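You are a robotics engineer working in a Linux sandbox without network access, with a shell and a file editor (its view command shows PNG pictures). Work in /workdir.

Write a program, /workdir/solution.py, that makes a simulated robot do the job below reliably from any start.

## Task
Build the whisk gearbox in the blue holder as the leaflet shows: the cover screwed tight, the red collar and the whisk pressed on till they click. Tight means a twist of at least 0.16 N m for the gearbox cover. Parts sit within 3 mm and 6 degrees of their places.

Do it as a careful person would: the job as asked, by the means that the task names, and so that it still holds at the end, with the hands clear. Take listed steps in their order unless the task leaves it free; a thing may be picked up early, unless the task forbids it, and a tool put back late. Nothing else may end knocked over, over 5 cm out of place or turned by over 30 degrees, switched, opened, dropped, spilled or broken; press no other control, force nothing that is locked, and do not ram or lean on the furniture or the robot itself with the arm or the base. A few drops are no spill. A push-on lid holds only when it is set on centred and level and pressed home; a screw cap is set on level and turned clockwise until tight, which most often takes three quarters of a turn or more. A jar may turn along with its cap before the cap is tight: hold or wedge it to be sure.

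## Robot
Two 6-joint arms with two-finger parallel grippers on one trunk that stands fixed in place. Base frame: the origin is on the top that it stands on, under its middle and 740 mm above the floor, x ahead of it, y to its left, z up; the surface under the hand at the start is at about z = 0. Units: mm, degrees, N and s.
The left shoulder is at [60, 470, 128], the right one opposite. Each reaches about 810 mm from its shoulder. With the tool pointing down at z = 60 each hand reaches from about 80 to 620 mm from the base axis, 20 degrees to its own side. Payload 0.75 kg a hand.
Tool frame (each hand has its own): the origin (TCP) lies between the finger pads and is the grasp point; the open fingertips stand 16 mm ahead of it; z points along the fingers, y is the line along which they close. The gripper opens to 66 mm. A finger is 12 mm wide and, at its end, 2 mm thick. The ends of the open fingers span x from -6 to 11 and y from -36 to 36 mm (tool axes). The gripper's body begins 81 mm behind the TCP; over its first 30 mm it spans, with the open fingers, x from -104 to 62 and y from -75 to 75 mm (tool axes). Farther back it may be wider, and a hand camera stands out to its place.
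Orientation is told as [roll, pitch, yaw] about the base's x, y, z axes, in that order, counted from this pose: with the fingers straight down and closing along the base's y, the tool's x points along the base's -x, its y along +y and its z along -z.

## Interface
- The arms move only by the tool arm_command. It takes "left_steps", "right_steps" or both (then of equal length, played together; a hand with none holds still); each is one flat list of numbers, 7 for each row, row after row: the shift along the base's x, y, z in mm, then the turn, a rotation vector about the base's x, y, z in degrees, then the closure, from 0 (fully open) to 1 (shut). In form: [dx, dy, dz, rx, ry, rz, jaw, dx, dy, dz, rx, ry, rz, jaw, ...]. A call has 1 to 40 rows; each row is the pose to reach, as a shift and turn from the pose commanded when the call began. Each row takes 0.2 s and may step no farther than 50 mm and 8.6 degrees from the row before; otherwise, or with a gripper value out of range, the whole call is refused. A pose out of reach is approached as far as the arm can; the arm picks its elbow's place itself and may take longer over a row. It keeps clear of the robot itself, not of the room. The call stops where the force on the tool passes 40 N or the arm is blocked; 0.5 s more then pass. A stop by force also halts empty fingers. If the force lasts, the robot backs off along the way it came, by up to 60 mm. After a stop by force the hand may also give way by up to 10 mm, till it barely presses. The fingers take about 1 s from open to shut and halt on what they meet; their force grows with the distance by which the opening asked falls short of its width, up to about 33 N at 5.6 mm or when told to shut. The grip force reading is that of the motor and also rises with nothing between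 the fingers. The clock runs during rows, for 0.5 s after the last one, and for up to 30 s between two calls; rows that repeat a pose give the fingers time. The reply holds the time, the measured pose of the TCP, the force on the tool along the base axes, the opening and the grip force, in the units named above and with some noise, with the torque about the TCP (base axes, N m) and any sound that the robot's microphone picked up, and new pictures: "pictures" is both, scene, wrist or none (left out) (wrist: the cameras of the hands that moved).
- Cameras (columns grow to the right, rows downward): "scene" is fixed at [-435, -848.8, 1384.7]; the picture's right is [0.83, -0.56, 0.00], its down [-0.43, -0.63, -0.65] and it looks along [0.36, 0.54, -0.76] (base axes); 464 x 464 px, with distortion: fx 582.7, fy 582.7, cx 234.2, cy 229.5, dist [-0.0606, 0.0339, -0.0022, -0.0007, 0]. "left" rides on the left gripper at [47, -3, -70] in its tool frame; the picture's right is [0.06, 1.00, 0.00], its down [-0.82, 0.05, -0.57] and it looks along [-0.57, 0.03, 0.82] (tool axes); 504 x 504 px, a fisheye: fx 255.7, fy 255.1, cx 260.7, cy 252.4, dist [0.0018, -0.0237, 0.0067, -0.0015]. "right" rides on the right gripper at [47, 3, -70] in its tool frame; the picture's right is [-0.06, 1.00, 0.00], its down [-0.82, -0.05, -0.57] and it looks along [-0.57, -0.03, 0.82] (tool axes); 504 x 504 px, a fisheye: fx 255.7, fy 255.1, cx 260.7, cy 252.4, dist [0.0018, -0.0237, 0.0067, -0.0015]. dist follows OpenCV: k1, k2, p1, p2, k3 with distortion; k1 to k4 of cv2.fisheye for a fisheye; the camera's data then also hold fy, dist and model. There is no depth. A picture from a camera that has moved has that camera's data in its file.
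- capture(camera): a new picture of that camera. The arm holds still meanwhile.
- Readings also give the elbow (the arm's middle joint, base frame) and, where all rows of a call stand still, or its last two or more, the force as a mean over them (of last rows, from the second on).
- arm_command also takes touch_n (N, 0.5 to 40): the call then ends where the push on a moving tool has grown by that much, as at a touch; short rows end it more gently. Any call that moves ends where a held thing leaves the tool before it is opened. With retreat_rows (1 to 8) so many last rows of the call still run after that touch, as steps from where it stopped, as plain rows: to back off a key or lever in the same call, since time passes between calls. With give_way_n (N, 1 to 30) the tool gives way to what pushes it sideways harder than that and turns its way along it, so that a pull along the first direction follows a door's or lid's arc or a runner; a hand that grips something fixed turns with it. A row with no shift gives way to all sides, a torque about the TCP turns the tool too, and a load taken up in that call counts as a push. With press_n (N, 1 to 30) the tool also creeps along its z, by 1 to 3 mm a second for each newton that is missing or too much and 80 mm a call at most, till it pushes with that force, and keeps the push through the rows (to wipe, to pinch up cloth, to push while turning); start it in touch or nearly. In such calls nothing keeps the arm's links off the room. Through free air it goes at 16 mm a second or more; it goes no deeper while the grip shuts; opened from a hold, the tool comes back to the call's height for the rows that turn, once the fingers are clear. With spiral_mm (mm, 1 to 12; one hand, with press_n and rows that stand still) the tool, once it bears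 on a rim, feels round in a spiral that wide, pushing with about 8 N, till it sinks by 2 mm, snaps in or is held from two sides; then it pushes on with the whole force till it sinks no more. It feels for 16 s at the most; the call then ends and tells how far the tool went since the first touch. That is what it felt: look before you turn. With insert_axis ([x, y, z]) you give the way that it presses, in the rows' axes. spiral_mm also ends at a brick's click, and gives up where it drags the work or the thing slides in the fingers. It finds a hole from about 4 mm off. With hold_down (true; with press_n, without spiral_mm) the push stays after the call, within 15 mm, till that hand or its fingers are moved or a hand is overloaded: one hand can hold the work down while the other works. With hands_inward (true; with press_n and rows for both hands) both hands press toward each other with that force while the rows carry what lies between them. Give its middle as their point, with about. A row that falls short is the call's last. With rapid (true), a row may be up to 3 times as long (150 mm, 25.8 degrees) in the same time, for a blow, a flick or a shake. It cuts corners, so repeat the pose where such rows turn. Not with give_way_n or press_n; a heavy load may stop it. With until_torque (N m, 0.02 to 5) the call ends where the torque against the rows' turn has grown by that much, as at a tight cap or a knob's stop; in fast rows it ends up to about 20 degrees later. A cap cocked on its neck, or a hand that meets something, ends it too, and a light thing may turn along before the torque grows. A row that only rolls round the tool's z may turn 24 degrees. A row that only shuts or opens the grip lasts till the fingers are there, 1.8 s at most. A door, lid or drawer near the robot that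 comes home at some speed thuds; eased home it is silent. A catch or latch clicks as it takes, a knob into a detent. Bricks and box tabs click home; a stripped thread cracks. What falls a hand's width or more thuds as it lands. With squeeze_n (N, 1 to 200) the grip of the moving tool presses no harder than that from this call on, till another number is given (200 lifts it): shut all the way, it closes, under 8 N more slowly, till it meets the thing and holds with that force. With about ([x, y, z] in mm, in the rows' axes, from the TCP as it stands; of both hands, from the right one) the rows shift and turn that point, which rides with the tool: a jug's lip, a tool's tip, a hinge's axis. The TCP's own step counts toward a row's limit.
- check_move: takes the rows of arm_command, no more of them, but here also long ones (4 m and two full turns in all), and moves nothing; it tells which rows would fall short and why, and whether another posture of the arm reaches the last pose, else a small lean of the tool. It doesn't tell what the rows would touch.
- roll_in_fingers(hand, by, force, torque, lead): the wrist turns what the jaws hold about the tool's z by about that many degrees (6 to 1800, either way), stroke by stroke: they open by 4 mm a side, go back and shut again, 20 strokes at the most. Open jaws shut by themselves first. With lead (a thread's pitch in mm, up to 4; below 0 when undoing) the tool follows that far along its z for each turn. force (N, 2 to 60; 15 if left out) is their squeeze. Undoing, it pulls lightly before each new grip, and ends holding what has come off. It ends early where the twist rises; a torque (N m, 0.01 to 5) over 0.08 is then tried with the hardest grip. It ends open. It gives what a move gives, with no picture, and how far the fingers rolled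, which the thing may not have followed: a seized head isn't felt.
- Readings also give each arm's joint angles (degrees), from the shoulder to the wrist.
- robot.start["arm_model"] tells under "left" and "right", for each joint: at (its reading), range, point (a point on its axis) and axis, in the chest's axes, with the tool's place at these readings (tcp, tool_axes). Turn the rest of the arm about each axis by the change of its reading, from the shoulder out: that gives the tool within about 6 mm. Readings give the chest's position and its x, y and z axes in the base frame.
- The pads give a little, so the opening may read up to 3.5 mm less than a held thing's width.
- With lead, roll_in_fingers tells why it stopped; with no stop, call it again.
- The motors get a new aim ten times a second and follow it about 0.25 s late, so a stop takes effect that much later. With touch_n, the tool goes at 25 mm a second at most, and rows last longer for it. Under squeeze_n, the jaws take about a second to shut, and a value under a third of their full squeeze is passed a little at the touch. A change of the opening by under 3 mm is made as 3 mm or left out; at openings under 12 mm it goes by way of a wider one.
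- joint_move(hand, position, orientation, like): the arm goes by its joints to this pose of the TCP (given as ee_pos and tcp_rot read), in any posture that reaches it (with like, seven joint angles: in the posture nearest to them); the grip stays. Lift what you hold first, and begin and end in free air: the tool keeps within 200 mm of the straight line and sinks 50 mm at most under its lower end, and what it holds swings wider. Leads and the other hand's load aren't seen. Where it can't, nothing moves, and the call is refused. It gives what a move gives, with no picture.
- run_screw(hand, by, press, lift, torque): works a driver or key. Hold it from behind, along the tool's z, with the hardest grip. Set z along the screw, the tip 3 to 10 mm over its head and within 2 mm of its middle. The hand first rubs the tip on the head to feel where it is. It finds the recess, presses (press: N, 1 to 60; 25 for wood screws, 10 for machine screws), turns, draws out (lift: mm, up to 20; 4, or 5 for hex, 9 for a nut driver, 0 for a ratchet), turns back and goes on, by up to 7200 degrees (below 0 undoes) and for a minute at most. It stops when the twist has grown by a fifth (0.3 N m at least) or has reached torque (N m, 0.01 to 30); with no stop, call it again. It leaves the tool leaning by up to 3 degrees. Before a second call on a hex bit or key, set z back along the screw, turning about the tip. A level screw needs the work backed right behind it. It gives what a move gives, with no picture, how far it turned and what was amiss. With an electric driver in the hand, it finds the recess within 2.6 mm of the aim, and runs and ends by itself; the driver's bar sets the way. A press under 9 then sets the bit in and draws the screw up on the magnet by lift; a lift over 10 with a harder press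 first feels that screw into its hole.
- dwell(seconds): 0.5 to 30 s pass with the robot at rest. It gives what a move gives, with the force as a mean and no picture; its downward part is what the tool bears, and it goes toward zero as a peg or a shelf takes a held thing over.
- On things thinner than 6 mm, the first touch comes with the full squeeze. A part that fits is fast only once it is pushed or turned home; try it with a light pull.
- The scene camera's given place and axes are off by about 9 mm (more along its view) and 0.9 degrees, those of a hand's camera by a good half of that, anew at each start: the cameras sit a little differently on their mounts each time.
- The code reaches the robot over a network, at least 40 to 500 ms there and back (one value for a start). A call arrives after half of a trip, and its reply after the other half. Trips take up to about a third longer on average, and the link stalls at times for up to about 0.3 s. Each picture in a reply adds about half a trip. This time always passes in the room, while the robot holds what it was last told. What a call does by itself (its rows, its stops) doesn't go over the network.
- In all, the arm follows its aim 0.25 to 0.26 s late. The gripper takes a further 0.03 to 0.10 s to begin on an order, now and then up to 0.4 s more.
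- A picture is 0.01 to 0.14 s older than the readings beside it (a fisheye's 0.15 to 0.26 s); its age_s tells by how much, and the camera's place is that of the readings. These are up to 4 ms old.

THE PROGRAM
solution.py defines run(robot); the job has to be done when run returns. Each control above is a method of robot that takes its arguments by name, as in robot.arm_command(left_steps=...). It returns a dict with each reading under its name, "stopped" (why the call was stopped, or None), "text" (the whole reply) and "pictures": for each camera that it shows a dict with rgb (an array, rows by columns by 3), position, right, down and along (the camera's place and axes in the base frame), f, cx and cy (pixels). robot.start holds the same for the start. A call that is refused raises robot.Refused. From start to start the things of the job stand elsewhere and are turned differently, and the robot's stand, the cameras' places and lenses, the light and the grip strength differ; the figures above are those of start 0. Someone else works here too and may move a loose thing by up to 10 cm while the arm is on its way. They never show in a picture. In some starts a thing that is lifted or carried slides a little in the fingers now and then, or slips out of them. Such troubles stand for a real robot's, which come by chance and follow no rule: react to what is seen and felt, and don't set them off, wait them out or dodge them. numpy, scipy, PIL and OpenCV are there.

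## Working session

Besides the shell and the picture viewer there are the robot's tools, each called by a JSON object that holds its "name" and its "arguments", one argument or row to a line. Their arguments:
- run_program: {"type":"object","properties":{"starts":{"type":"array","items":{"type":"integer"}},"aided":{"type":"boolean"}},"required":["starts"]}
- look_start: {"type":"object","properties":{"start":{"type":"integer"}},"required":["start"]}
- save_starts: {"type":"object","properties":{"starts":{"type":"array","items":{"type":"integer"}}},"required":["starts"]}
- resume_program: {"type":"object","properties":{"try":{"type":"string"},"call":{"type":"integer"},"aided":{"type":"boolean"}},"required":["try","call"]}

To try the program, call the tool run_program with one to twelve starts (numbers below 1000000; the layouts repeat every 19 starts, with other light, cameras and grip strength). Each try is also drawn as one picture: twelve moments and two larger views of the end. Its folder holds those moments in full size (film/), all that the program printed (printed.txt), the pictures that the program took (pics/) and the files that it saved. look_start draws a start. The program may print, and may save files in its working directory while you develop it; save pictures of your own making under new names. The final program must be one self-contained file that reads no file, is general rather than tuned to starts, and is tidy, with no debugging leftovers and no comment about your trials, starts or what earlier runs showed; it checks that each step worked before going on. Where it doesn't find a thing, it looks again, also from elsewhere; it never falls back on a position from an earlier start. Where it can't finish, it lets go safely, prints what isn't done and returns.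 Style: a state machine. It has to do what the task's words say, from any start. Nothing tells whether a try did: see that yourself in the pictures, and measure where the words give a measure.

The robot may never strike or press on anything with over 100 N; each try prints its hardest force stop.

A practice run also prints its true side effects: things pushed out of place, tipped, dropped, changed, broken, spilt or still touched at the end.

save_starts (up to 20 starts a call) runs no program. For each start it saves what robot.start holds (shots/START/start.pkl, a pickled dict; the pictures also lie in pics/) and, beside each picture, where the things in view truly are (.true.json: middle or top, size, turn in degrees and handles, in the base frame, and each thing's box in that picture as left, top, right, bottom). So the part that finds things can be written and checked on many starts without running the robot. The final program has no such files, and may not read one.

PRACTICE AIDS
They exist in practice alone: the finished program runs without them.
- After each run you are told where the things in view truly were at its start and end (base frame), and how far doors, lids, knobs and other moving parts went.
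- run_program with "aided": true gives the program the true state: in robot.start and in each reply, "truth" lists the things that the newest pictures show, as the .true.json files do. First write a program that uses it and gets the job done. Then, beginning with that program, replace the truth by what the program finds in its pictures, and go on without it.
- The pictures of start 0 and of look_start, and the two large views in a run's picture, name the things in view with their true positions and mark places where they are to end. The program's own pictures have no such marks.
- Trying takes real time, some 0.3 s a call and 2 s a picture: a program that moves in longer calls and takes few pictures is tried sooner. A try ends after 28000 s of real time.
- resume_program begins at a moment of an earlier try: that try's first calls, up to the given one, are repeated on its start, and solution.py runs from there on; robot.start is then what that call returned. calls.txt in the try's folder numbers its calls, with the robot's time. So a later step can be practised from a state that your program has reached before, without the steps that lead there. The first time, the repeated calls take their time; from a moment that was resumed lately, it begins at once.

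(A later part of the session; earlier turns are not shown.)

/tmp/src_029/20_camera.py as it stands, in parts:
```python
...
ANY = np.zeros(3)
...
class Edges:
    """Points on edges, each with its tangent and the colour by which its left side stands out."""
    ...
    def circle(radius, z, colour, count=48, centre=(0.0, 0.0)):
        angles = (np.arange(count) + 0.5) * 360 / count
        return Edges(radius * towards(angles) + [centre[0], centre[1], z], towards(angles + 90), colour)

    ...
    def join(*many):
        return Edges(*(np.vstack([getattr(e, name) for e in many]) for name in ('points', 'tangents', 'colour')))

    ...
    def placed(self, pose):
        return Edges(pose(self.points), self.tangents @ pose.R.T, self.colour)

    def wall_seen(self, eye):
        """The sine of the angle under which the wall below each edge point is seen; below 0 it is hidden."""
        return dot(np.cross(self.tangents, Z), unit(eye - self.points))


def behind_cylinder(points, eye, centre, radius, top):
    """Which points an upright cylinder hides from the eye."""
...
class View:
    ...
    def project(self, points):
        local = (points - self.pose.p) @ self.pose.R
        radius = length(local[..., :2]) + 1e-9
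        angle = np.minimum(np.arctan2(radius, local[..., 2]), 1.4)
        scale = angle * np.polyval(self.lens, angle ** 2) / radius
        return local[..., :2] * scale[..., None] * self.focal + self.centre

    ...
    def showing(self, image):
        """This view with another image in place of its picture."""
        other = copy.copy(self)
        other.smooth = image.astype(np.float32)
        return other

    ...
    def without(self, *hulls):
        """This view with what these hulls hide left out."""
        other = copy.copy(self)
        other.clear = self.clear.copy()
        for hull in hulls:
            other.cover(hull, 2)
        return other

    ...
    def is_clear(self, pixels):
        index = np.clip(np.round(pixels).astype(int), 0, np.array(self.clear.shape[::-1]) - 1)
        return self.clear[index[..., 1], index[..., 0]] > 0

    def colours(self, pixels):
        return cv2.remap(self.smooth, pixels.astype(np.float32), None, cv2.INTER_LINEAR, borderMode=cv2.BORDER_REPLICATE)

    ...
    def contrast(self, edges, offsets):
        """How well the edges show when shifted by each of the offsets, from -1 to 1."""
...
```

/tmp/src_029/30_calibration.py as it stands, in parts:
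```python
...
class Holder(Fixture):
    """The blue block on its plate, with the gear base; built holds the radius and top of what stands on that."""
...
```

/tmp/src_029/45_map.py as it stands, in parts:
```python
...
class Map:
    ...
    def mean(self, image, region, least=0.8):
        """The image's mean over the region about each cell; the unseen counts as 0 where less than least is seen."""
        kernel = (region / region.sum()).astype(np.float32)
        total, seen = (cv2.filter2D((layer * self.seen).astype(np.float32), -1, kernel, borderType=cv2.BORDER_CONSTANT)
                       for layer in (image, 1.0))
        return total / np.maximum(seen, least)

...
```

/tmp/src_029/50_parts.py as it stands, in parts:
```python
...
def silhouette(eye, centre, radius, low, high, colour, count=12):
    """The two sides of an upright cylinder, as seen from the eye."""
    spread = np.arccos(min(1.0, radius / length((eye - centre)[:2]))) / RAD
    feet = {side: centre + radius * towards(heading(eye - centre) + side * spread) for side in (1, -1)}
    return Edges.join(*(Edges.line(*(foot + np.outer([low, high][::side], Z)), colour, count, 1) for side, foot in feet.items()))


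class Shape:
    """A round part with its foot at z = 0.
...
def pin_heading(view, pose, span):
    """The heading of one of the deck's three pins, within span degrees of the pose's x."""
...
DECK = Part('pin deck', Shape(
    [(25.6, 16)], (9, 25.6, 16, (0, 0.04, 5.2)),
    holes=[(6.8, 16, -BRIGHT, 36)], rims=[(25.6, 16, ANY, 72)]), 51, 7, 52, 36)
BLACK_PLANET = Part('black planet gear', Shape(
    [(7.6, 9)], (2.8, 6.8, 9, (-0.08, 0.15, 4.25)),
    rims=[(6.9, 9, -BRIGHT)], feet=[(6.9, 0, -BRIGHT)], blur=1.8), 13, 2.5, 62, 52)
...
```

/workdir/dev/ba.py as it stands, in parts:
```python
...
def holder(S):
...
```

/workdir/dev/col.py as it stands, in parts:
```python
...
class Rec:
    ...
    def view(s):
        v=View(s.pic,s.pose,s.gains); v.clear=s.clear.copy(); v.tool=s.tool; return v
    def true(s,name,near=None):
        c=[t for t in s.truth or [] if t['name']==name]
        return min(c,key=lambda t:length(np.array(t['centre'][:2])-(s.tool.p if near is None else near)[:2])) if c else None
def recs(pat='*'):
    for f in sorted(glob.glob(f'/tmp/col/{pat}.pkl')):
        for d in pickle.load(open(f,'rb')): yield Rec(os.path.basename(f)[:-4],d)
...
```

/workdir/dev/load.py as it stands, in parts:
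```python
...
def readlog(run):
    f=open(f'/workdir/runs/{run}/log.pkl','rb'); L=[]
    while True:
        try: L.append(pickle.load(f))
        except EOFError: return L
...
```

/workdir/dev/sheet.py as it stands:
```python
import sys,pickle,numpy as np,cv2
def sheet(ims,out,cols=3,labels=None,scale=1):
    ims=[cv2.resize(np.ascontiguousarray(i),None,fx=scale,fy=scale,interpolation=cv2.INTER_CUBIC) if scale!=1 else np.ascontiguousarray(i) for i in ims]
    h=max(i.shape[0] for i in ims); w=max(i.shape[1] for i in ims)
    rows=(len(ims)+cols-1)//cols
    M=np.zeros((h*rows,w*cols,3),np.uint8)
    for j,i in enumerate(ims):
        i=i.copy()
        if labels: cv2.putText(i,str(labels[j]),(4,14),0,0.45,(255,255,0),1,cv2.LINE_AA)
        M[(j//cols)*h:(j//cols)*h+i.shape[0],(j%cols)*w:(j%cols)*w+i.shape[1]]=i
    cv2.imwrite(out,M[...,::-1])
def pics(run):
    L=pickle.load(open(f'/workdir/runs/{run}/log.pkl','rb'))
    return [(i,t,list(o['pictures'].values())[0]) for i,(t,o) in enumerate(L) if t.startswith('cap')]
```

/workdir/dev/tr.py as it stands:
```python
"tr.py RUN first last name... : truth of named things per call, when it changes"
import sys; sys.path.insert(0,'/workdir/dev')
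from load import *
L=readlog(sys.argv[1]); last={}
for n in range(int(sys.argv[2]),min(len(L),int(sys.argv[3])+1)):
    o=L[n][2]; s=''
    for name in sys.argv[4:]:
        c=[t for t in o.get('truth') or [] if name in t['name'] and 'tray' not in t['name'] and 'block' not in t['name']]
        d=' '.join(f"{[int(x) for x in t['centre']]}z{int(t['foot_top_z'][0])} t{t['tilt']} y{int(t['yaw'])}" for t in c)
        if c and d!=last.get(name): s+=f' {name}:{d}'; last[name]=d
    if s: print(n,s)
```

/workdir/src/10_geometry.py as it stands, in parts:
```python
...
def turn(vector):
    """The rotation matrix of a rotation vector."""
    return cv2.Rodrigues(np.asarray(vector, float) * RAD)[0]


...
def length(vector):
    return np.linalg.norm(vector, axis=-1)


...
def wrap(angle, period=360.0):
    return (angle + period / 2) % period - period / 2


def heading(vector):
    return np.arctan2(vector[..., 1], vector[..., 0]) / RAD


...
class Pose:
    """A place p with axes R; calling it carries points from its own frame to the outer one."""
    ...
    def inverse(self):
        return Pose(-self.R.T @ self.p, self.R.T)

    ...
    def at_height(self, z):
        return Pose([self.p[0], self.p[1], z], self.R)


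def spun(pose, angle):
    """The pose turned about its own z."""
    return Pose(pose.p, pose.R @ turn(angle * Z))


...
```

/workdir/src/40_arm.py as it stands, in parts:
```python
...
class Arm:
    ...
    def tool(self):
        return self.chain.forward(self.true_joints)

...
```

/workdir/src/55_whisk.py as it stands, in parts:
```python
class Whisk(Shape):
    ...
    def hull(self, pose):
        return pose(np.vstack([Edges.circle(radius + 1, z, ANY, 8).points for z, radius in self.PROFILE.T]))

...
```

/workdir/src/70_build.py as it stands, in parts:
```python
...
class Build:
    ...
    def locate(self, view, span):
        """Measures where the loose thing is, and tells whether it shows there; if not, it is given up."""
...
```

```bash
cd /workdir; cat > /tmp/a.py <<'E'
import sys; sys.path.insert(0,'/workdir/dev')
from load import *
for run in ['031_start1','031_start2','031_start3','031_start4','031_start17']+[os.path.basename(d) for d in glob.glob('/workdir/runs/02[0-2]_*')]:
    try: L=readlog(run)
    except Exception: continue
    last=None; out=[]; base=None
    for n,(_,_,o) in enumerate(L):
        T={t['name']:t for t in o.get('truth') or []}
        base=T.get('gear base',base)
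        if 'pin deck' in T and base and T['pin deck']['foot_top_z'][0] in range(30,45):
            d=T['pin deck']; k=(tuple((np.array(d['centre'][:2])-base['centre'][:2]).astype(int).tolist()),int(wrap(d['yaw']-base['yaw'],120)),int(d['foot_top_z'][0]),base['yaw'])
            if k!=last: out.append((n,*k)); last=k
    print(run,out[:14])
E
python /tmp/a.py; grep -n "pin deck" runs/031_start4/out.txt | cut -c1-200 | head -30
```

```text
031_start1 [(118, (-1, 0), -1, 41, -89.0), (119, (0, 0), -1, 36, -89.0), (139, (0, 1), 0, 36, -89.0), (141, (-1, 1), 0, 36, -89.0), (142, (0, 1), 0, 36, -89.0), (153, (0, 0), 0, 36, -89.0), (154, (0, 0), 1, 36, -89.0), (168, (0, 0), -1, 36, -88.0), (169, (0, -1), -1, 36, -88.0), (172, (0, 0), -1, 36, -88.0), (185, (0, 1), -1, 36, -88.0), (186, (0, 1), 0, 36, -89.0), (205, (0, 0), 0, 36, -89.0), (210, (0, -1), 0, 36, -89.0)]
031_start2 [(125, (-1, 0), 1, 42, -91.0), (126, (0, 1), 1, 36, -91.0), (128, (0, 1), 0, 36, -91.0), (142, (0, 0), 0, 36, -91.0), (144, (0, -1), 0, 36, -91.0), (145, (0, 0), 0, 36, -91.0), (157, (-1, 1), 0, 36, -91.0), (159, (-1, 0), 0, 36, -91.0), (188, (-1, 1), 0, 36, -91.0), (206, (-1, 0), 0, 36, -91.0), (207, (0, 0), 0, 36, -91.0), (208, (-1, 1), 0, 36, -91.0), (240, (0, 0), 0, 36, -91.0), (241, (0, 0), 1, 36, -91.0)]
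031_start3 [(109, (0, -1), 1, 39, -91.0), (110, (0, 0), 0, 36, -90.0), (125, (-1, 0), 0, 36, -90.0), (126, (0, 0), 0, 36, -90.0), (128, (-1, 0), 0, 36, -90.0), (140, (0, -1), 0, 36, -90.0), (154, (-1, 0), 0, 36, -90.0), (155, (-1, 1), 0, 36, -90.0), (157, (-1, 0), 0, 36, -90.0), (174, (0, 1), 0, 36, -90.0), (189, (0, 0), 0, 36, -90.0), (222, (-1, -1), 0, 36, -90.0), (223, (0, 0), 0, 36, -90.0), (225, (-1, 0), 0, 36, -90.0)]
031_start4 [(131, (0, 0), 14, 40, -90.0), (132, (1, 0), 14, 40, -90.0), (135, (0, 0), 16, 40, -90.0), (136, (0, 1), 15, 40, -90.0), (141, (1, -1), 16, 41, -90.0), (142, (1, 1), 15, 40, -90.0), (146, (-1, 0), 16, 42, -90.0), (147, (-1, 1), 15, 40, -90.0), (151, (1, -2), 15, 41, -90.0), (152, (1, 0), 15, 40, -90.0), (170, (1, -2), -1, 40, -90.0), (171, (0, 0), 0, 36, -91.0), (172, (0, 1), 0, 36, -91.0), (188, (1, -1), 0, 36, -91.0)]
031_start17 [(119, (0, 2), 1, 39, -91.0), (120, (-1, 2), 0, 36, -90.0), (122, (0, 1), 1, 36, -90.0), (137, (1, -1), 1, 36, -90.0), (138, (0, -1), 0, 36, -90.0), (141, (0, 0), 1, 36, -90.0), (142, (-1, 1), 1, 36, -90.0), (146, (0, -2), 0, 36, -90.0), (147, (-1, -2), 0, 36, -90.0), (150, (0, -1), 0, 36, -90.0), (151, (-1, -2), 0, 36, -90.0), (154, (-1, 0), 0, 36, -90.0), (155, (-1, 1), 0, 36, -89.0), (173, (0, -2), 0, 36, -89.0)]
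020_start17 []
020_start5 [(112, (-1, -1), -1, 38, -90.0), (113, (-1, 0), -1, 36, -90.0), (130, (0, 0), 0, 36, -91.0), (131, (-1, 0), 0, 36, -91.0), (135, (-1, -1), 0, 36, -91.0), (144, (1, 3), 14, 39, -90.0), (145, (2, 2), 10, 35, -90.0), (146, (4, 0), 8, 36, -90.0), (147, (4, 0), 7, 36, -90.0), (148, (4, 0), 6, 35, -90.0), (149, (5, 0), 2, 36, -90.0), (158, (7, -1), 4, 35, -91.0), (164, (8, 0), 5, 34, -91.0), (165, (7, 0), 4, 34, -91.0)]
020_start0 [(111, (-1, -1), 0, 40, -90.0), (112, (-1, -1), 0, 36, -90.0), (127, (0, -1), -1, 36, -90.0), (132, (0, -1), 0, 36, -90.0), (140, (0, -2), 0, 36, -90.0), (141, (0, -1), 0, 36, -90.0), (145, (0, -2), 1, 36, -91.0), (146, (0, -1), 1, 36, -91.0)]
021_start0 [(0, (-1, -1), 0, 36, -90.0)]
020_start16 []
022_start0 [(0, (-1, -1), 0, 36, -90.0), (6, (-1, 0), 0, 36, -90.0), (22, (-1, -1), 0, 36, -90.0), (39, (-1, 0), 0, 36, -90.0), (57, (-1, 1), 0, 36, -90.0), (72, (0, 1), 0, 36, -90.0)]
37: 123 t 295.9 approach   pin deck     r op 66.0 F[0.4 1.  4.3] at[ 148.  -309.3    4.2] lean12 presence0.83 TRUE[153, -308, 17] z4 tilt0 yaw-100 
38: 127 t 302.9 grasp      pin deck     r op 50.4 F[-0.3 -0.8  4.5] at[ 148.1 -309.2    4.3] lean12 held[ 2.6 -0.1 22.6] fit0.57 presence0.81 TRUE[153, -308, 17] z4 tilt0 yaw-100 
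39: 129 t 309.6 carry      pin deck     r op 50.1 F[0.5 0.2 3.6] miss[ 0.4  0.1 14.6] held[ 2.6 -0.1 22.6] tilt0.6  TRUE[151, 10, 80] z67 tilt1 yaw162 
40: 130 t 311.5 aim        pin deck     r op 50.1 F[0.  1.8 3.3] miss[ 0.4 -0.4  4.5] held[ 3.2  0.1 21.3] tilt0.8 fit0.82 TRUE[150, 10, 69] z55 tilt1 yaw163 
41: 132 t 316.4 land       pin deck     r op 49.9 F[ 1.   1.3 16.8] miss[  0.6   1.3 -11.5] held[ 3.2  0.1 21.3] tilt0.4  TRUE[151, 11, 53] z40 tilt0 yaw164 
42: 133 t 319.0 lift_again pin deck     r op 50.1 F[ 0.   1.8 -5.3] miss[-0.   0.7 13.9] held[ 3.2  0.1 21.3] tilt0.3  TRUE[150, 11, 79] z65 tilt0 yaw164 
43: 134 t 321.0 aim        pin deck     r op 50.1 F[-0.9 -1.8  1.9] miss[-0.5 -0.3  5.4] held[ 3.2  0.1 21.1] tilt0.3 fit0.82 TRUE[149, 10, 70] z57 tilt0 yaw166 
44: 136 t 326.1 land       pin deck     r op 50.1 F[ 0.5  2.2 17.3] miss[  0.3   1.5 -11.4] held[ 3.2  0.1 21.1] tilt0.5  TRUE[150, 12, 53] z40 tilt0 yaw165 
45: 137 t 328.7 lift_again pin deck     r op 50.1 F[ 1.2  2.1 -5. ] miss[ 0.3 -0.1 13.5] held[ 3.2  0.1 21.1] tilt0.3  TRUE[150, 11, 78] z65 tilt0 yaw166 
46: 140 t 333.2 aim        pin deck     r op 50.1 F[0.6 2.3 2.3] miss[-0.4  0.   2.4] held[ 3.2  0.1 21. ] tilt0.0 fit0.78 TRUE[150, 10, 67] z53 tilt0 yaw166 
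47: 142 t 337.9 land       pin deck     r op 50.1 F[ 2.1 -2.4 13.3] miss[  0.1   1.  -11.2] held[ 3.2  0.1 21. ] tilt0.7  TRUE[151, 11, 53] z40 tilt1 yaw165 
48: 143 t 340.5 lift_again pin deck     r op 50.1 F[ 0.8  1.4 -5.8] miss[ 0.3 -0.1 14.5] held[ 3.2  0.1 21. ] tilt0.3  TRUE[151, 9, 79] z65 tilt0 yaw165 
49: 145 t 343.7 aim        pin deck     r op 50.1 F[0.4 2.3 2.7] miss[-0.6 -0.3  2.7] held[ 3.2  0.1 21. ] tilt0.1 fit0.84 TRUE[148, 10, 67] z54 tilt0 yaw166 
50: 147 t 348.4 land       pin deck     r op 50.1 F[ 1.5  0.5 15.4] miss[  0.1   1.1 -11.3] held[ 3.2  0.1 21. ] tilt0.4  TRUE[149, 12, 53] z40 tilt0 yaw165 
51: 148 t 351.1 lift_again pin deck     r op 50.1 F[ 0.5  1.4 -4.8] miss[-1.  -0.  18.1] held[ 3.2  0.1 21. ] tilt0.1  TRUE[148, 11, 83] z69 tilt0 yaw166 
52: 150 t 354.6 aim        pin deck     r op 50.1 F[-0.7 -1.9  0.8] miss[ 0.8 -0.   3. ] held[ 3.2  0.1 21. ] tilt0.3 fit0.76 TRUE[152, 9, 67] z54 tilt0 yaw165 
53: 152 t 359.3 land       pin deck     r op 49.9 F[ 2.1  0.5 16.6] miss[ -0.2   1.8 -11.2] held[ 3.2  0.1 21. ] tilt0.9  TRUE[151, 11, 53] z40 tilt1 yaw165 
54:153 TROUBLE in lift_again the pin deck does not go on
55: 154 t 363.3 back_off   pin deck     r op 49.9 F[ 1.2  4.3 -3.6]  TRUE[151, 10, 80] z66 tilt0 yaw165 
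56: 160 t 378.0 put_down   pin deck     r op 66.0 F[ 1.7  0.8 -6.1] at[ 148.1 -309.2    4.3] lean13  TRUE[152, -308, 17] z4 tilt0 yaw-157 
57: 162 t 382.4 approach   pin deck     r op 66.0 F[0.6 0.7 3.4] at[ 147.4 -309.5    4.3] lean12 presence0.72 TRUE[152, -308, 17] z4 tilt0 yaw-157 
58: 166 t 389.5 grasp      pin deck     r op 49.9 F[3.1 2.1 5. ] at[ 147.2 -308.9    4.4] lean12 held[ 2.6 -0.1 21.7] fit0.62 presence0.80 TRUE[153, -309, 17] z4 tilt0 yaw-157 
59: 168 t 395.3 carry      pin deck     r op 49.9 F[-0.4  1.1  2.6] miss[-1.4 -0.6 14.6] held[ 2.6 -0.1 21.7] tilt0.6  TRUE[149, 9, 79] z66 tilt1 yaw150 
60: 169 t 397.2 aim        pin deck     r op 49.9 F[-0.3  2.4  2. ] miss[ 0.  -0.4  3.8] held[ 2.6  0.  21.1] tilt0.2 fit0.77 TRUE[150, 9, 67] z54 tilt0 yaw149 
61: 171 t 401.9 land       pin deck     r op 49.9 F[ 2.3  3.6 11.1] miss[  0.3   0.4 -15.5] held[ 2.6  0.  21.1] tilt0.1  TRUE[150, 10, 49] z36 tilt0 yaw149 
62: 174 t 407.5 release    pin deck     r op 60.0 F[ 0.1  1.7 -5.2] local[ 0.4  0.4 36.2] presence0.87 TRUE[150, 11, 49] z36 tilt0 yaw149 
```

```bash
cd /workdir; cat > /tmp/a.py <<'E'
import sys; sys.path.insert(0,'/workdir/dev')
from col import *
def outline(eye,pin,col):
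    foot,cap=Edges.circle(1.9,16,col,12,pin),Edges.circle(1.7,25,col,12,pin)
    e=[foot[foot.wall_seen(eye)>0],cap[cap.wall_seen(eye)<0.1]]
    if length((eye-pin)[:2])>15: e.append(silhouette(eye,pin,1.9,15.5,25,col,6))
    return e
def by_edges(view,pose,angles):
    eye=pose.inverse()(view.pose.p)
    return [view.contrast(Edges.join(*[e for pin in Holder.PINS@turn(a*Z).T for e in outline(eye,pin,ANY)]).placed(pose),np.zeros((1,3)))[0] for a in angles]
def by_blob(view,pose,angles,scale=.15):
    light=np.log(view.smooth.mean(-1)+8).astype(np.float32); v=view.showing(light)
    face=np.median(v.colours(view.project(pose(Edges.circle(15,16,ANY,60).points))[None]))
    body=np.vstack([Edges.circle(1.3,z,ANY,6,pin).points for pin in Holder.PINS for z in range(17,26,2)])
    px=view.project(pose(np.array([body@turn(a*Z).T for a in angles])))
    c=view.is_clear(px)
    return (np.tanh(np.abs(v.colours(px)-face)/scale)*c).sum(1)/np.maximum(c.sum(1),len(body)/2)
def by_grad(view,pose,angles,scale=.3):
    light=np.log(view.smooth.mean(-1)+8).astype(np.float32)
    g=np.hypot(cv2.Sobel(light,-1,1,0),cv2.Sobel(light,-1,0,1)); v=view.showing(np.tanh(g/scale))
    body=np.vstack([Edges.circle(1.5,z,ANY,8,pin).points for pin in Holder.PINS for z in range(17,26,2)])
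    px=view.project(pose(np.array([body@turn(a*Z).T for a in angles])))
    c=view.is_clear(px)
    return (v.colours(px)*c).sum(1)/np.maximum(c.sum(1),len(body)/2)
res=[]
for r in recs():
    if r.part is DECK and r.state in('approach','grasp','aim','put_down') and r.true('pin deck'):
        v=r.view(); t=r.true('pin deck')
        pose=r.tool@r.held if r.held else DECK.shape.locate(v,r.thing,(6,6,.1))[0]
        pose=spun(pose,wrap(t['yaw']+90-heading(pose.R[:,0]),120))
        A=np.arange(-60,60,1.)
        out=[pin_heading(v,pose,60)]+[A[np.convolve(np.tile(f(v,pose,A),3),np.hanning(9),'same')[120:240].argmax()] for f in (by_edges,by_blob,by_grad)]
        print(r.run[4:],r.n,r.state,out); res.append(out)
res=np.array(res); print(np.median(res,0),np.median(abs(res),0),(abs(res)>5).sum(0))
E
python /tmp/a.py | sed 's/np.float64//g'
```

```text
start1 108 grasp [(0.5), (0.0), (0.0), (1.0)]
start1 110 grasp [(-4.5), (-8.0), (-3.0), (-1.0)]
start1 112 aim [(-0.5), (-1.0), (0.0), (-1.0)]
start1 113 aim [(0.0), (0.0), (0.0), (2.0)]
start17 102 grasp [(-2.0), (0.0), (1.0), (3.0)]
start17 104 grasp [(0.5), (-1.0), (2.0), (0.0)]
start17 106 aim [(-3.0), (-1.0), (53.0), (-6.0)]
start17 107 aim [(-2.5), (-1.0), (51.0), (-4.0)]
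start17 110 aim [(-1.0), (-1.0), (54.0), (-7.0)]
start17 111 aim [(-2.0), (-1.0), (-6.0), (-10.0)]
start17 113 aim [(0.5), (1.0), (-5.0), (-6.0)]
start17 114 aim [(0.0), (-1.0), (-5.0), (-6.0)]
start2 113 grasp [(8.0), (1.0), (0.0), (4.0)]
start2 116 grasp [(-4.5), (-6.0), (-2.0), (2.0)]
start2 118 aim [(0.5), (0.0), (-1.0), (-2.0)]
start2 119 aim [(-1.5), (-1.0), (-1.0), (-1.0)]
start3 102 grasp [(2.0), (-1.0), (0.0), (2.0)]
start3 104 grasp [(0.5), (0.0), (-5.0), (3.0)]
start3 106 aim [(0.5), (1.0), (0.0), (1.0)]
start3 107 aim [(0.0), (1.0), (-1.0), (-1.0)]
start4 124 grasp [(-13.0), (1.0), (-1.0), (-1.0)]
start4 127 grasp [(-10.5), (-4.0), (-2.0), (-4.0)]
start4 129 aim [(9.0), (1.0), (1.0), (-1.0)]
start4 130 aim [(9.0), (0.0), (1.0), (-1.0)]
start4 133 aim [(1.0), (1.0), (1.0), (-2.0)]
start4 134 aim [(-16.0), (1.0), (0.0), (0.0)]
start4 137 aim [(-16.0), (1.0), (-4.0), (-2.0)]
start4 138 aim [(-16.5), (0.0), (-3.0), (-1.0)]
start4 143 aim [(5.0), (1.0), (-3.0), (-1.0)]
start4 144 aim [(-16.5), (1.0), (-3.0), (-2.0)]
start4 148 aim [(-16.0), (1.0), (-4.0), (-2.0)]
start4 149 aim [(6.5), (1.0), (-2.0), (-2.0)]
start4 156 put_down [(-0.5), (0.0), (-1.0), (-3.0)]
start4 163 grasp [(-1.0), (1.0), (1.0), (-2.0)]
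start4 166 grasp [(-6.0), (-5.0), (-1.0), (-2.0)]
start4 168 aim [(0.5), (1.0), (0.0), (-3.0)]
start4 169 aim [(0.5), (-1.0), (2.0), (-2.0)]
[-0.5  0.  -1.  -1. ] [2. 1. 1. 2.] [12  2  4  5]
```

```bash
cd /workdir; cat > /tmp/a.py <<'E'
import sys; sys.path.insert(0,'/workdir/dev')
from col import *
def outline(eye,pin,col=ANY):
    foot,cap=Edges.circle(1.9,16,col,12,pin),Edges.circle(1.7,25,col,12,pin)
    e=[foot[foot.wall_seen(eye)>0],cap[cap.wall_seen(eye)<0.1]]
    if length((eye-pin)[:2])>15: e.append(silhouette(eye,pin,1.9,15.5,25,col,6))
    return Edges.join(*e)
class Pins(Shape):
    def groups(s,pose,eye,rough):
        e=pose.inverse()(eye); g=Edges.join(*(outline(e,p) for p in Holder.PINS)); g=g[~behind_cylinder(g.points,e,np.zeros(3),7,26)]
        return super().groups(pose,eye,rough)+[g.placed(pose)]
S={'rim':Shape([(25.6,16)],None,rims=[(25.6,16,ANY,72)]),'rim2':Shape([(25.6,16)],None,rims=[(25.5,15.3,ANY,72)]),'pins':Pins([(25.6,16)],None),'both':Pins([(25.6,16)],None,rims=[(25.5,15.3,ANY,72)])}
res=[];last=None
for r in recs():
    if (r.part is DECK and r.state=='release' or r.part is BLACK_PLANET and r.state in('aim','release')) and r.true('pin deck') and r.n<300:
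        if r.state=='aim' and last==(r.run,r.n-1): continue
        last=(r.run,r.n)
        v=r.view(); nominal=r.holder.at_height(36); t=r.true('pin deck'); b=r.true('gear base')
        if not b: continue
        hulls=[BLACK_PLANET.shape.hull(Pose(r.holder(Holder.PINS[k])).at_height(52)) for k in range(r.step-6)]+([v.tool(BLACK_PLANET.shape.hull(r.held))] if r.held else [])
        v=v.without(*hulls); d=np.array(t['centre'][:2])-b['centre'][:2]
        out={k:s.locate(v,nominal,(2.5,2.5,.1)) for k,s in S.items()}
        print(r.run[4:],r.n,r.state,r.step,d,*[f'{k} {(p.p-nominal.p)[:2].round(1)} {f:.2f}' for k,(p,f) in out.items()])
        res.append([(p.p-nominal.p)[:2]-d for p,f in out.values()])
res=np.array(res); print(np.sqrt((res**2).mean(0)),res.mean(0))
E
python /tmp/a.py | sed 's/np.float64//g'
```

```text
start1 122 release 6 [0. 0.] rim [0.3 0.2] 0.92 rim2 [0.8 0.5] 0.74 pins [-0.2  0.2] 0.51 both [0.5 0.4] 0.53
start1 132 aim 6 [0. 0.] rim [0.3 0.5] 0.98 rim2 [-0.   0.6] 0.64 pins [0.2 0.5] 0.61 both [0.  0.5] 0.69
start1 143 release 7 [0. 1.] rim [0.2 1.1] 0.98 rim2 [0.2 1. ] 0.48 pins [-0.  1.] 0.70 both [-0.1  1. ] 0.62
start1 151 aim 7 [0. 1.] rim [0.3 0.9] 0.88 rim2 [0.6 0.5] 0.56 pins [-0.5  1.5] 0.00 both [-0.1  1. ] 0.54
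start1 157 release 8 [0. 0.] rim [ 0.9 -0.6] 0.78 rim2 [ 1.3 -1. ] 0.65 pins [ 0.7 -1.1] 0.69 both [ 0.9 -1.2] 0.73
start1 164 aim 8 [0. 0.] rim [ 0.4 -0.5] 0.70 rim2 [-0.2 -0.7] 0.58 pins [ 0.6 -0.5] 0.79 both [ 0.  -1.2] 0.57
start1 172 release 9 [0. 0.] rim [-0.2  0. ] 0.72 rim2 [-0.7 -0.4] 0.55 pins [-2.5 -2.5] 0.00 both [-0.7 -0.4] 0.55
start17 123 release 6 [0. 1.] rim [0.1 2. ] 0.79 rim2 [-0.5  3.8] 0.69 pins [0.3 1.3] 0.50 both [0.4 2.4] 0.41
start17 133 aim 6 [0. 1.] rim [-0.6 -0.1] 0.64 rim2 [-0.8 -0.2] 0.60 pins [1.1 0.4] 0.48 both [0.6 0.5] 0.65
start17 138 aim 6 [ 0. -1.] rim [-0.6 -1.9] 0.58 rim2 [-0.8 -1.9] 0.62 pins [ 1.1 -1.6] 0.41 both [ 0.6 -1.8] 0.54
start17 142 aim 6 [-1.  1.] rim [-0.4  0.2] 0.91 rim2 [-0.6  0.2] 0.76 pins [-0.   0.3] 0.29 both [-0.4  0.2] 0.58
start17 147 aim 6 [-1. -2.] rim [-0.7 -2.2] 0.61 rim2 [-0.3 -2. ] 0.53 pins [ 0.6 -2.2] 0.31 both [ 0.1 -1.9] 0.64
start17 151 aim 6 [-1. -2.] rim [-0.9 -2.3] 0.67 rim2 [-1.  -2.4] 0.62 pins [ 0.1 -1.5] 0.56 both [-0.1 -1.9] 0.58
start17 169 aim 6 [-1.  1.] rim [-1.5  0.3] 0.56 rim2 [-1.7  0.3] 0.64 pins [-0.4  0.3] 0.58 both [-0.7  0.5] 0.57
start17 174 aim 6 [-1.  0.] rim [-1.5 -0.4] 0.62 rim2 [-1.6 -0.4] 0.57 pins [-0.6 -0.7] 0.63 both [-0.6 -0.6] 0.59
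start17 178 aim 6 [ 0. -1.] rim [-0.1 -1.5] 0.87 rim2 [-0.2 -1.5] 0.79 pins [-0.2 -1.6] 0.67 both [-0.2 -1.5] 0.73
start17 182 aim 6 [ 0. -1.] rim [-1.3 -1.2] 0.59 rim2 [-0.2 -1.4] 0.75 pins [ 0.1 -1.4] 0.63 both [-0.1 -1.4] 0.66
start17 186 aim 6 [0. 0.] rim [-1.8 -0.7] 0.66 rim2 [-1.6 -0.9] 0.40 pins [-0.7 -0.4] 0.57 both [-0.4 -0.9] 0.58
start17 205 aim 6 [ 0. -1.] rim [-0.9 -1.2] 0.60 rim2 [ 0.  -1.2] 0.60 pins [ 0.6 -0.9] 0.56 both [ 0.2 -1.1] 0.63
start17 210 aim 6 [ 0. -1.] rim [-0.8 -1.1] 0.66 rim2 [ 0.4 -1.1] 0.61 pins [ 0.7 -0.9] 0.61 both [ 0.5 -1. ] 0.69
start17 214 aim 6 [0. 0.] rim [-0.8 -0.9] 0.60 rim2 [ 0.5 -0.6] 0.76 pins [ 1.1 -0.4] 0.66 both [ 0.7 -0.5] 0.61
start17 218 aim 6 [0. 0.] rim [ 0.5 -0.6] 0.90 rim2 [ 0.4 -0.7] 0.61 pins [ 0.4 -0.5] 0.51 both [-0.7 -1.1] 0.42
start17 221 aim 6 [ 0. -1.] rim [-0.8 -1.8] 0.55 rim2 [-1.  -1.7] 0.49 pins [ 0.6 -1.2] 0.52 both [ 0.3 -1.4] 0.60
start17 240 aim 6 [ 0. -1.] rim [-1.  -1.2] 0.63 rim2 [ 0.4 -0.9] 0.82 pins [ 0.8 -0.7] 0.62 both [ 0.6 -0.9] 0.73
start17 244 aim 6 [0. 0.] rim [-1.1 -1.1] 0.67 rim2 [ 0.4 -0.8] 0.77 pins [0.3 0.1] 0.60 both [ 0.3 -0.6] 0.63
start17 250 aim 6 [0. 0.] rim [-1.7 -1.1] 0.68 rim2 [-1.8 -1.3] 0.64 pins [-0.4  0.2] 0.58 both [-0.1 -0.5] 0.51
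start17 254 aim 6 [ 0. -1.] rim [-1.2 -1.5] 0.67 rim2 [-1.4 -1.6] 0.63 pins [-0.5 -0.7] 0.43 both [ 0.1 -1.2] 0.58
start17 259 aim 6 [ 0. -1.] rim [-0.  -1.7] 0.87 rim2 [-0.2 -1.7] 0.65 pins [-0.1 -1.4] 0.56 both [-0.3 -1.6] 0.58
start17 278 aim 6 [ 0. -1.] rim [-1.1 -1.6] 0.67 rim2 [-1.3 -1.7] 0.61 pins [ 0.1 -1.1] 0.45 both [-0.3 -1.4] 0.59
start17 285 aim 6 [ 0. -1.] rim [ 0.2 -1.5] 0.88 rim2 [-0.  -1.6] 0.62 pins [ 0.4 -1.4] 0.58 both [ 0.3 -1.5] 0.60
start17 289 aim 6 [ 0. -1.] rim [-0.8 -1.7] 0.68 rim2 [ 0.1 -1.5] 0.71 pins [ 0.5 -1.3] 0.48 both [ 0.2 -1.4] 0.62
start17 294 aim 6 [ 0. -1.] rim [ 0.4 -1.4] 0.88 rim2 [ 0.2 -1.4] 0.63 pins [ 0.2 -1.1] 0.49 both [ 0.1 -1.3] 0.51
start17 298 aim 6 [ 0. -1.] rim [-1.4 -1.4] 0.72 rim2 [-1.6 -1.4] 0.70 pins [ 0.2 -0.8] 0.53 both [-0.  -1.1] 0.56
start2 129 release 6 [0. 1.] rim [0.7 0.4] 0.91 rim2 [1.1 0.7] 0.49 pins [0.6 0.4] 0.55 both [0.8 0.5] 0.50
start2 138 aim 6 [0. 1.] rim [-1.1 -0.1] 0.63 rim2 [0.4 0.3] 0.71 pins [0.9 0.5] 0.63 both [0.5 0.2] 0.68
start2 146 release 7 [0. 0.] rim [ 0.6 -0.5] 0.86 rim2 [ 0.6 -0.4] 0.71 pins [ 0.3 -0.7] 0.56 both [ 0.4 -0.6] 0.58
start2 154 aim 7 [0. 0.] rim [ 0.4 -0.5] 1.00 rim2 [ 0.1 -0. ] 0.62 pins [ 0.6 -0.6] 0.95 both [ 0.5 -0.6] 0.88
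start2 161 release 8 [-1.  0.] rim [-0.2  0.1] 1.00 rim2 [ 0.  -0.7] 0.85 pins [-0.7 -0.8] 0.75 both [-0.4 -0.9] 0.85
start2 168 aim 8 [-1.  0.] rim [-0.3  0.5] 0.80 rim2 [-0.1  1.1] 0.73 pins [-0.5  0.4] 0.88 both [-0.5  0.6] 0.63
start2 175 release 9 [-1.  0.] rim [-0.3  0.8] 0.74 rim2 [-0.   1.3] 0.63 pins [-2.5 -2.5] 0.00 both [-0.   1.3] 0.63
start3 113 release 6 [0. 0.] rim [ 0.5 -0.1] 0.96 rim2 [0.8 0.3] 0.75 pins [ 0.2 -0.2] 0.45 both [ 0.5 -0. ] 0.52
start3 122 aim 6 [0. 0.] rim [ 0.1 -0.2] 0.91 rim2 [-0.1 -0.1] 0.61 pins [-0.2  0.1] 0.67 both [-0.1 -0.1] 0.57
start3 129 release 7 [-1.  0.] rim [-0.2  0.2] 0.87 rim2 [-0.1  0.4] 0.56 pins [-1.   0.1] 0.60 both [-0.3  0.1] 0.39
start3 137 aim 7 [-1.  0.] rim [-0.2  0.1] 0.79 rim2 [-0.4  0.6] 0.62 pins [-0.6  0.1] 0.88 both [-0.5  0.2] 0.79
start3 143 release 8 [ 0. -1.] rim [ 0.3 -1.9] 0.94 rim2 [ 0.7 -2.6] 0.75 pins [-1.6  0.3] 0.80 both [ 0.1 -2.8] 0.90
start3 150 aim 8 [ 0. -1.] rim [ 0.2 -1.3] 0.98 rim2 [ 0.4 -1.1] 0.77 pins [-2.5 -2.5] 0.00 both [ 0.4 -1.1] 0.77
start3 158 release 9 [-1.  0.] rim [-0.3 -0. ] 0.85 rim2 [-0.6 -0.1] 0.34 pins [-2.5 -2.5] 0.00 both [-0.6 -0.1] 0.34
start4 174 release 6 [0. 1.] rim [0.4 0.4] 0.78 rim2 [0.6 0.1] 0.60 pins [0.6 0.3] 0.52 both [0.6 0.3] 0.53
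start4 185 aim 6 [0. 1.] rim [-0.9  0.1] 0.67 rim2 [-0.8  0.1] 0.41 pins [0.5 0. ] 0.51 both [0.1 0.1] 0.65
start4 189 aim 6 [1. 0.] rim [-0.7 -0.6] 0.61 rim2 [-1.  -0.4] 0.69 pins [ 0.9 -0.6] 0.48 both [ 0.5 -0.7] 0.62
start4 193 aim 6 [ 1. -1.] rim [ 0.5 -1.1] 0.81 rim2 [ 0.3 -1.1] 0.74 pins [ 0.3 -0.9] 0.53 both [ 0.3 -1. ] 0.67
start4 203 release 7 [1. 0.] rim [ 0.7 -0.6] 0.87 rim2 [ 0.6 -0.6] 0.57 pins [ 0.7 -0.5] 0.58 both [ 0.7 -0.5] 0.60
start4 212 aim 7 [1. 0.] rim [ 0.2 -0.5] 0.91 rim2 [-0.7 -0.1] 0.70 pins [-0.1 -0.8] 0.65 both [-0.3 -0.5] 0.66
start4 220 release 8 [ 1. -1.] rim [ 0.4 -1. ] 0.97 rim2 [-0.3 -0.3] 0.83 pins [-0.1 -1.6] 0.83 both [-0.1 -1. ] 0.68
start4 228 aim 8 [ 1. -1.] rim [ 0.6 -1.5] 0.81 rim2 [ 0.1 -2.3] 0.72 pins [ 0.2 -2.1] 0.92 both [ 0.2 -2.3] 0.73
start4 239 release 9 [ 1. -1.] rim [ 0.6 -1.3] 0.78 rim2 [-0.  -2.1] 0.64 pins [-2.5 -2.5] 0.00 both [-0.  -2.1] 0.64
[[0.76 0.59]
 [0.84 0.78]
 [0.96 0.82]
 [0.56 0.66]] [[-0.2  -0.37]
 [-0.12 -0.32]
 [-0.01 -0.4 ]
 [ 0.16 -0.35]]
```

```bash
cd /workdir; grep -h " release " runs/031_*/out.txt | awk '{p=""; for(i=1;i<=NF;i++) if($i ~ /^presence/) p=$i; n=""; for(i=1;i<=NF;i++) if($i=="release") n=$(i+1) $(i+2); a[n]=a[n] " " substr(p,9)} END{for(k in a) print k, a[k]}'; echo; grep -h " grasp " runs/031_*/out.txt | grep -v TROUBLE | awk '{p="";f=""; for(i=1;i<=NF;i++) {if($i ~ /^presence/) p=$i; if($i ~ /^fit/) f=$i}; n=""; for(i=1;i<=NF;i++) if($i=="grasp") n=$(i+1) $(i+2); a[n]=a[n] " " substr(f,4) "/" substr(p,9)} END{for(k in a) print k, a[k]}'; sed -n '/^ *3[0-7][0-9] /p' runs/031_start2/out.txt | cut -c1-250; sed -n '/^3[01][0-9] /p' runs/031_start2/moves.txt | cut -c1-200; python dev/tr.py 031_start2 305 345 whisk
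```

```text
nosecollar  0.97 0.91 0.73 0.95
wirewhisk    
brasspinion  0.63 0.80 0.87 0.86 0.08
spindlebear  0.65 0.62 0.49 0.69
gearboxcove  0.80 0.87 0.66 0.66
spindlegear  0.98 0.98 0.96 0.80
pindeck  0.94 0.92 0.90 0.99 0.87
yellowbell  0.96 0.97 0.96 0.90 0.99
whiteplanet  0.89 0.96 0.91 0.91 0.89 0.92 0.97 0.95 0.98 0.87 0.88 0.88 0.99 0.91 0.96
brassbush  0.50 0.19 0.06 0.04
blackplanet  0.81 0.71 0.46 0.77 0.55 0.67 0.59 0.62 0.64 0.82 0.23 0.12

nosecollar  0.70/0.91 0.70/0.92 0.77/0.66 0.75/0.84
wirewhisk  0.42/0.46 0.73/0.50 0.64/0.57 0.61/0.44
brasspinion  0.64/0.45 0.55/0.78 0.61/0.87 0.48/0.71 0.38/0.66
spindlebear  1.00/0.85 1.00/0.82 0.96/0.69 0.85/0.57
gearboxcove  0.30/0.77 0.33/0.67 0.40/0.60 0.66/0.92
spindlegear  0.49/0.52 0.71/0.82 0.68/0.72 0.50/0.59
pindeck  0.66/0.85 0.75/0.80 0.55/0.86 0.59/0.68 0.57/0.81 0.62/0.80
yellowbell  1.00/0.95 1.00/0.96 1.00/0.96 1.00/0.89 1.00/0.92
whiteplanet  1.00/0.93 1.00/0.97 1.00/0.97 1.00/0.93 1.00/0.90 1.00/0.93 1.00/0.98 1.00/0.99 1.00/0.98 1.00/0.90 1.00/0.80 1.00/0.90 1.00/0.98 1.00/0.89 1.00/0.98
brassbush  0.57/0.60 1.00/0.94 0.67/0.69 0.83/0.53 0.68/0.64
blackplanet  0.82/0.88 1.00/0.89 0.96/0.87 1.00/0.74 1.00/0.74 0.86/0.81 1.00/0.81 1.00/0.74 1.00/0.83 1.00/0.85 0.91/0.79 0.95/0.85 0.95/0.76 1.00/0.91 1.00/0.83 0.91/0.70 0.88/0.84 0.57/0.67 0.70/0.88 0.93/0.93 0.88/0.92
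 300 t 746.7 reach_top  nose collar  l op 17.0 F[ 0.8 -2.8  3.7]  TRUE[250, 10, 93] z87 tilt0 yaw-108 
    302 tip [-1.1  0.6 98.3] lean 0.4 turned 1085 op 17.0 F [  4.4 -12.    8.6] M [0.19, 0.07, 0.01]  ([250.0, 10.0, 93.0], [87.0, 98.0], -108.0, 0)
    303 tip [-1.   1.1 98.3] lean 0.3 turned 1085 op 17.0 F [ 0.1 -3.7 19.8] M [0.32, 0.3, 0.0]  ([251.0, 9.0, 92.0], [87.0, 98.0], -109.0, 0)
    304 tip [-1.2  1.7 98.2] lean 0.2 turned 1085 op 17.0 F [ 2.4 -7.3 19. ] M [0.25, 0.23, 0.05]  ([250.0, 10.0, 92.0], [87.0, 98.0], -109.0, 0)
    305 tip [-1.4  1.2 97.2] lean 0.5 turned 1085 op 17.3 F [-3.8  8.  20.1] M [-0.26, 0.3, 0.02] heard: snap ([250.0, 10.0, 91.0], [86.0, 97.0], -109.0, 0)
 306 t 762.1 press      nose collar  l op 17.0 F[ 0.  -0.8 -5.7]  TRUE[250, 10, 91] z86 tilt0 yaw-109 
 310 t 771.4 approach   wire whisk   r op 31.0 F[1.5 2.3 3.5] at[358.1 -31.4   2.6] lean4 fit0.55 presence0.58 TRUE[358, 39, 15] z-17 tilt81 yaw-91 
318 TROUBLE in grasp the fingers shut to 0 mm on the wire whisk
 322 t 792.1 back_off   wire whisk   r op  9.9 F[ 0.7  0.6 -5.1] fit0.69 presence0.59 TRUE[344, 40, 15] z-22 tilt81 yaw-157 
 322 t 792.1 approach   wire whisk   r op  9.9 F[ 0.7  0.6 -5.1] at[357.9 -31.1   4.1] lean1  TRUE[344, 40, 15] z-22 tilt81 yaw-157 
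 324 t 795.1 search     [('wire wh', [335, -29, 5])]
 326 t 804.0 approach   wire whisk   r op 31.7 F[2.4 2.1 2.7] at[335.8 -30.7   2.1] lean3 fit0.42 presence0.52 TRUE[344, 40, 15] z-22 tilt81 yaw-157 
 334 t 816.6 grasp      wire whisk   r op 12.5 F[ 5.4  7.9 -0.3] at[336.1 -30.7   3. ] lean2 held[29.9 -0.1 14.8] fit0.64 presence0.57 TRUE[344, 40, 15] z-22 tilt81 yaw-157 
 336 t 824.0 carry      wire whisk   r op 12.5 F[0.8 1.2 3.7] miss[ 0.3 -1.4 15.6] held[29.9 -0.1 14.8] tilt0.4  TRUE[249, 11, 180] z110 tilt1 yaw-119 
 338 t 827.6 aim        wire whisk   r op 12.5 F[1.2 0.3 3.5] miss[-0.6  0.1  2.9] held[29.9 -0.1 14.8] tilt0.2 fit0.81 TRUE[249, 9, 166] z95 tilt1 yaw-119 
 339 t 829.8 land       wire whisk   r op 12.5 F[-0.9 -3.9 11.4] miss[ 1.   1.  -0.7] held[29.9 -0.1 14.8] tilt1.3  TRUE[251, 9, 162] z93 tilt0 yaw-120 stops so far: 1, the hardest at 40 N
 340 t 831.9 lift_again wire whisk   r op 12.5 F[-0.5  0.4 -7. ] miss[-1.   0.  16.5] held[29.9 -0.1 14.8] tilt0.4  TRUE[249, 9, 180] z110 tilt1 yaw-119 
 346 t 840.0 aim        wire whisk   r op 12.5 F[-0.8 -2.3  3.1] miss[-0.4  0.7  3. ] held[29.9 -0.  14.8] tilt0.1 fit0.84 TRUE[249, 9, 166] z95 tilt2 yaw-119 
 347 t 842.3 land       wire whisk   r op 12.5 F[-1.8 -3.5 10.7] miss[ 0.7  1.7 -0.6] held[29.9 -0.  14.8] tilt1.1  TRUE[250, 9, 162] z93 tilt0 yaw-120 stops so far: 1, the hardest at 40 N
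 348 t 844.3 lift_again wire whisk   r op 12.5 F[-1.  -0.1 -7.6] miss[ 0.2 -0.6 17.9] held[29.9 -0.  14.8] tilt0.5  TRUE[249, 8, 181] z111 tilt1 yaw-119 
 355 t 854.2 aim        wire whisk   r op 12.5 F[1.6 0.5 2.6] miss[0.2 0.1 0.6] held[29.9 -0.  14.8] tilt0.3 fit0.79 TRUE[251, 12, 163] z93 tilt2 yaw-120 
 356 t 856.3 land       wire whisk   r op 12.5 F[1.  0.1 7.2] miss[ 0.4  1.4 -3.5] held[29.9 -0.  14.8] tilt0.7  TRUE[250, 12, 159] z89 tilt1 yaw-119 stops so far: 1, the hardest at 40 N
 359 t 862.1 release    wire whisk   r op 22.4 F[ 2.8  5.9 -4.9] local[-1.2 -2.  87. ]  TRUE[311, 108, 15] z-21 tilt81 yaw100 
 361 t 870.9 reach_top  wire whisk   r op 12.5 F[ 6.6 16.1  6.6]  TRUE[311, 108, 15] z-21 tilt81 yaw100 
    365 tip [ -0.1   1.8 224. ] lean 11.8 turned 1085 op 12.5 F [1.6 5.5 3.6] M [-0.24, 0.03, 0.0] stops so far: 1, the hardest at 40 N ([311.0, 108.0, 15.0], [-21.0, 52.0], 100.0, 81)
    366 tip [  0.8   3.7 208.9] lean 9.8 turned 1085 op 12.5 F [-1.3 -2.9 -0.2] M [0.18, -0.02, 0.01] stops so far: 1, the hardest at 40 N ([311.0, 108.0, 15.0], [-21.0, 52.0], 100.0, 81)
    367 tip [ -1.4   2.8 219.6] lean 11.3 turned 1085 op 12.5 F [1.4 2.9 4.1] M [-0.14, 0.15, 0.02] stops so far: 1, the hardest at 40 N ([311.0, 108.0, 15.0], [-21.0, 52.0], 100.0, 81)
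    368 tip [ -0.3  -0.6 215.8] lean 10.2 turned 1085 op 12.5 F [-0.4  1.1  3.3] M [-0.18, 0.1, -0.01] stops so far: 1, the hardest at 40 N ([311.0, 108.0, 15.0], [-21.0, 52.0], 100.0, 81)
    369 tip [ -0.8   1.4 207. ] lean 9.7 turned 1085 op 12.5 F [2.1 2.5 3.2] M [-0.19, 0.03, -0.01] stops so far: 1, the hardest at 40 N ([311.0, 108.0, 15.0], [-21.0, 52.0], 100.0, 81)
    370 tip [ -1.   -1.8 202.1] lean 8.6 turned 1085 op 12.5 F [1.1 1.  2.5] M [-0.16, 0.04, 0.01] stops so far: 1, the hardest at 40 N ([311.0, 108.0, 15.0], [-21.0, 52.0], 100.0, 81)
    371 tip [ -2.3  -1.5 196.4] lean 7.7 turned 1085 op 12.5 F [-1.5 -3.3  0.1] M [0.11, -0.06, -0.01] stops so far: 1, the hardest at 40 N ([311.0, 108.0, 15.0], [-21.0, 52.0], 100.0, 81)
372 TROUBLE in press the wire whisk does not click
 376 t 904.6 back_off   wire whisk   r op 21.4 F[-3.2 -7.2 -4.1]  TRUE[311, 108, 15] z-21 tilt81 yaw100 
 378 t 907.5 reach_top  wire whisk   r op 12.5 F[ 6.6 15.8  7. ]  TRUE[311, 108, 15] z-21 tilt81 yaw100 
300 l 5 goal [252.3   4.2 129.4] err [ 0.1 -0.5 -3.6  0.   0.  -0. ] F [ 0.8 -2.8  3.7] op 17.0
301 l 2 goal [252.3   4.2 120.4] err [ 0.3 -0.2 -1.4  0.3  0.  -0.1] F [-0.4 -0.1  3. ] op 17.0
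302 l 9 goal [252.3   4.2 113.4] err [-1.2  0.1  0.5 -0.4  0.1  0.1] F [  4.4 -12.    8.6] op 17.0
303 l 9 goal [252.3   4.2 113.4] err [-1.1  0.4  0.4  0.3  0.1 -0.3] F [ 0.1 -3.7 19.8] op 17.0
304 l 9 goal [252.3   4.2 113.4] err [-1.3  1.1  0.4 -0.2  0.  -0.1] F [ 2.4 -7.3 19. ] op 17.0
305 l 9 goal [252.3   4.2 113.4] err [-1.5  0.5 -0.7  0.4  0.2 -0.1] F [-3.8  8.  20.1] op 17.3
306 l 7 goal [252.3   4.2 145.4] err [ 0.9  1.   1.5 -0.1 -0.  -0.1] F [ 0.  -0.8 -5.7] op 17.0
308 l 14 goal [240. 300. 200.] err [-1.  -0.6  2.1 -0.1 -0.3 -0.1] F [ 4.3 -4.   3.1] op 31.0
310 r 15 goal [354.3   6.9  64.5] err [-2.1  0.9 -4.5 -0.2  0.4 -0.3] F [1.5 2.3 3.5] op 31.0
311 r 6 goal [358.6   1.3  30.2] err [-0.3  0.5  3.1  0.3  0.2  0.1] F [ 0.1 -0.7 -2.9] op 31.0
312 r 4 goal [358.3   0.9  20. ] err [ 0.9  1.8 13.   0.8 -0.3 -0.3] F [4.8 7.9 8.3] op 30.4
313 r 4 goal [358.3   0.9  20. ] err [ 1.   1.8 12.9  0.7 -0.7 -0.3] F [-3.2 -3.8 21.7] op 30.4
314 r 4 goal [358.3   0.9  20. ] err [ 1.2  1.9 12.8  0.9 -0.6 -0.3] F [-12.2 -18.4  25. ] op 30.1
315 r 4 goal [358.3   0.9  20. ] err [ 1.3  2.  12.8  1.  -0.7 -0.3] F [-3.9 -6.4 31.8] op 30.1
316 r 4 goal [358.3   0.9  20. ] err [ 1.4  2.1 12.8  1.2 -0.8 -0.3] F [ -7.8 -10.9  31.8] op 30.1
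317 r 4 goal [358.3   0.9  20. ] err [ 1.7  2.6 13.1  0.8 -0.6 -0.3] F [-13.6 -20.9  28.9] op 30.1
305  whisk:[358, 39, 15]z-17 t81 y-91
318  whisk:[347, 40, 15]z-22 t81 y-153
321  whisk:[344, 40, 15]z-22 t81 y-157
335  whisk:[344, 40, 15]z-21 t81 y-157
336  whisk:[249, 11, 180]z110 t1 y-119
337  whisk:[251, 10, 169]z99 t1 y-120
338  whisk:[249, 9, 166]z95 t1 y-119
339  whisk:[251, 9, 162]z93 t0 y-120
340  whisk:[249, 9, 180]z110 t1 y-119
341  whisk:[250, 9, 169]z99 t2 y-120
342  whisk:[250, 8, 166]z96 t2 y-120
343  whisk:[249, 8, 166]z95 t2 y-119
344  whisk:[250, 9, 164]z94 t1 y-119
345  whisk:[248, 9, 174]z103 t1 y-120
```

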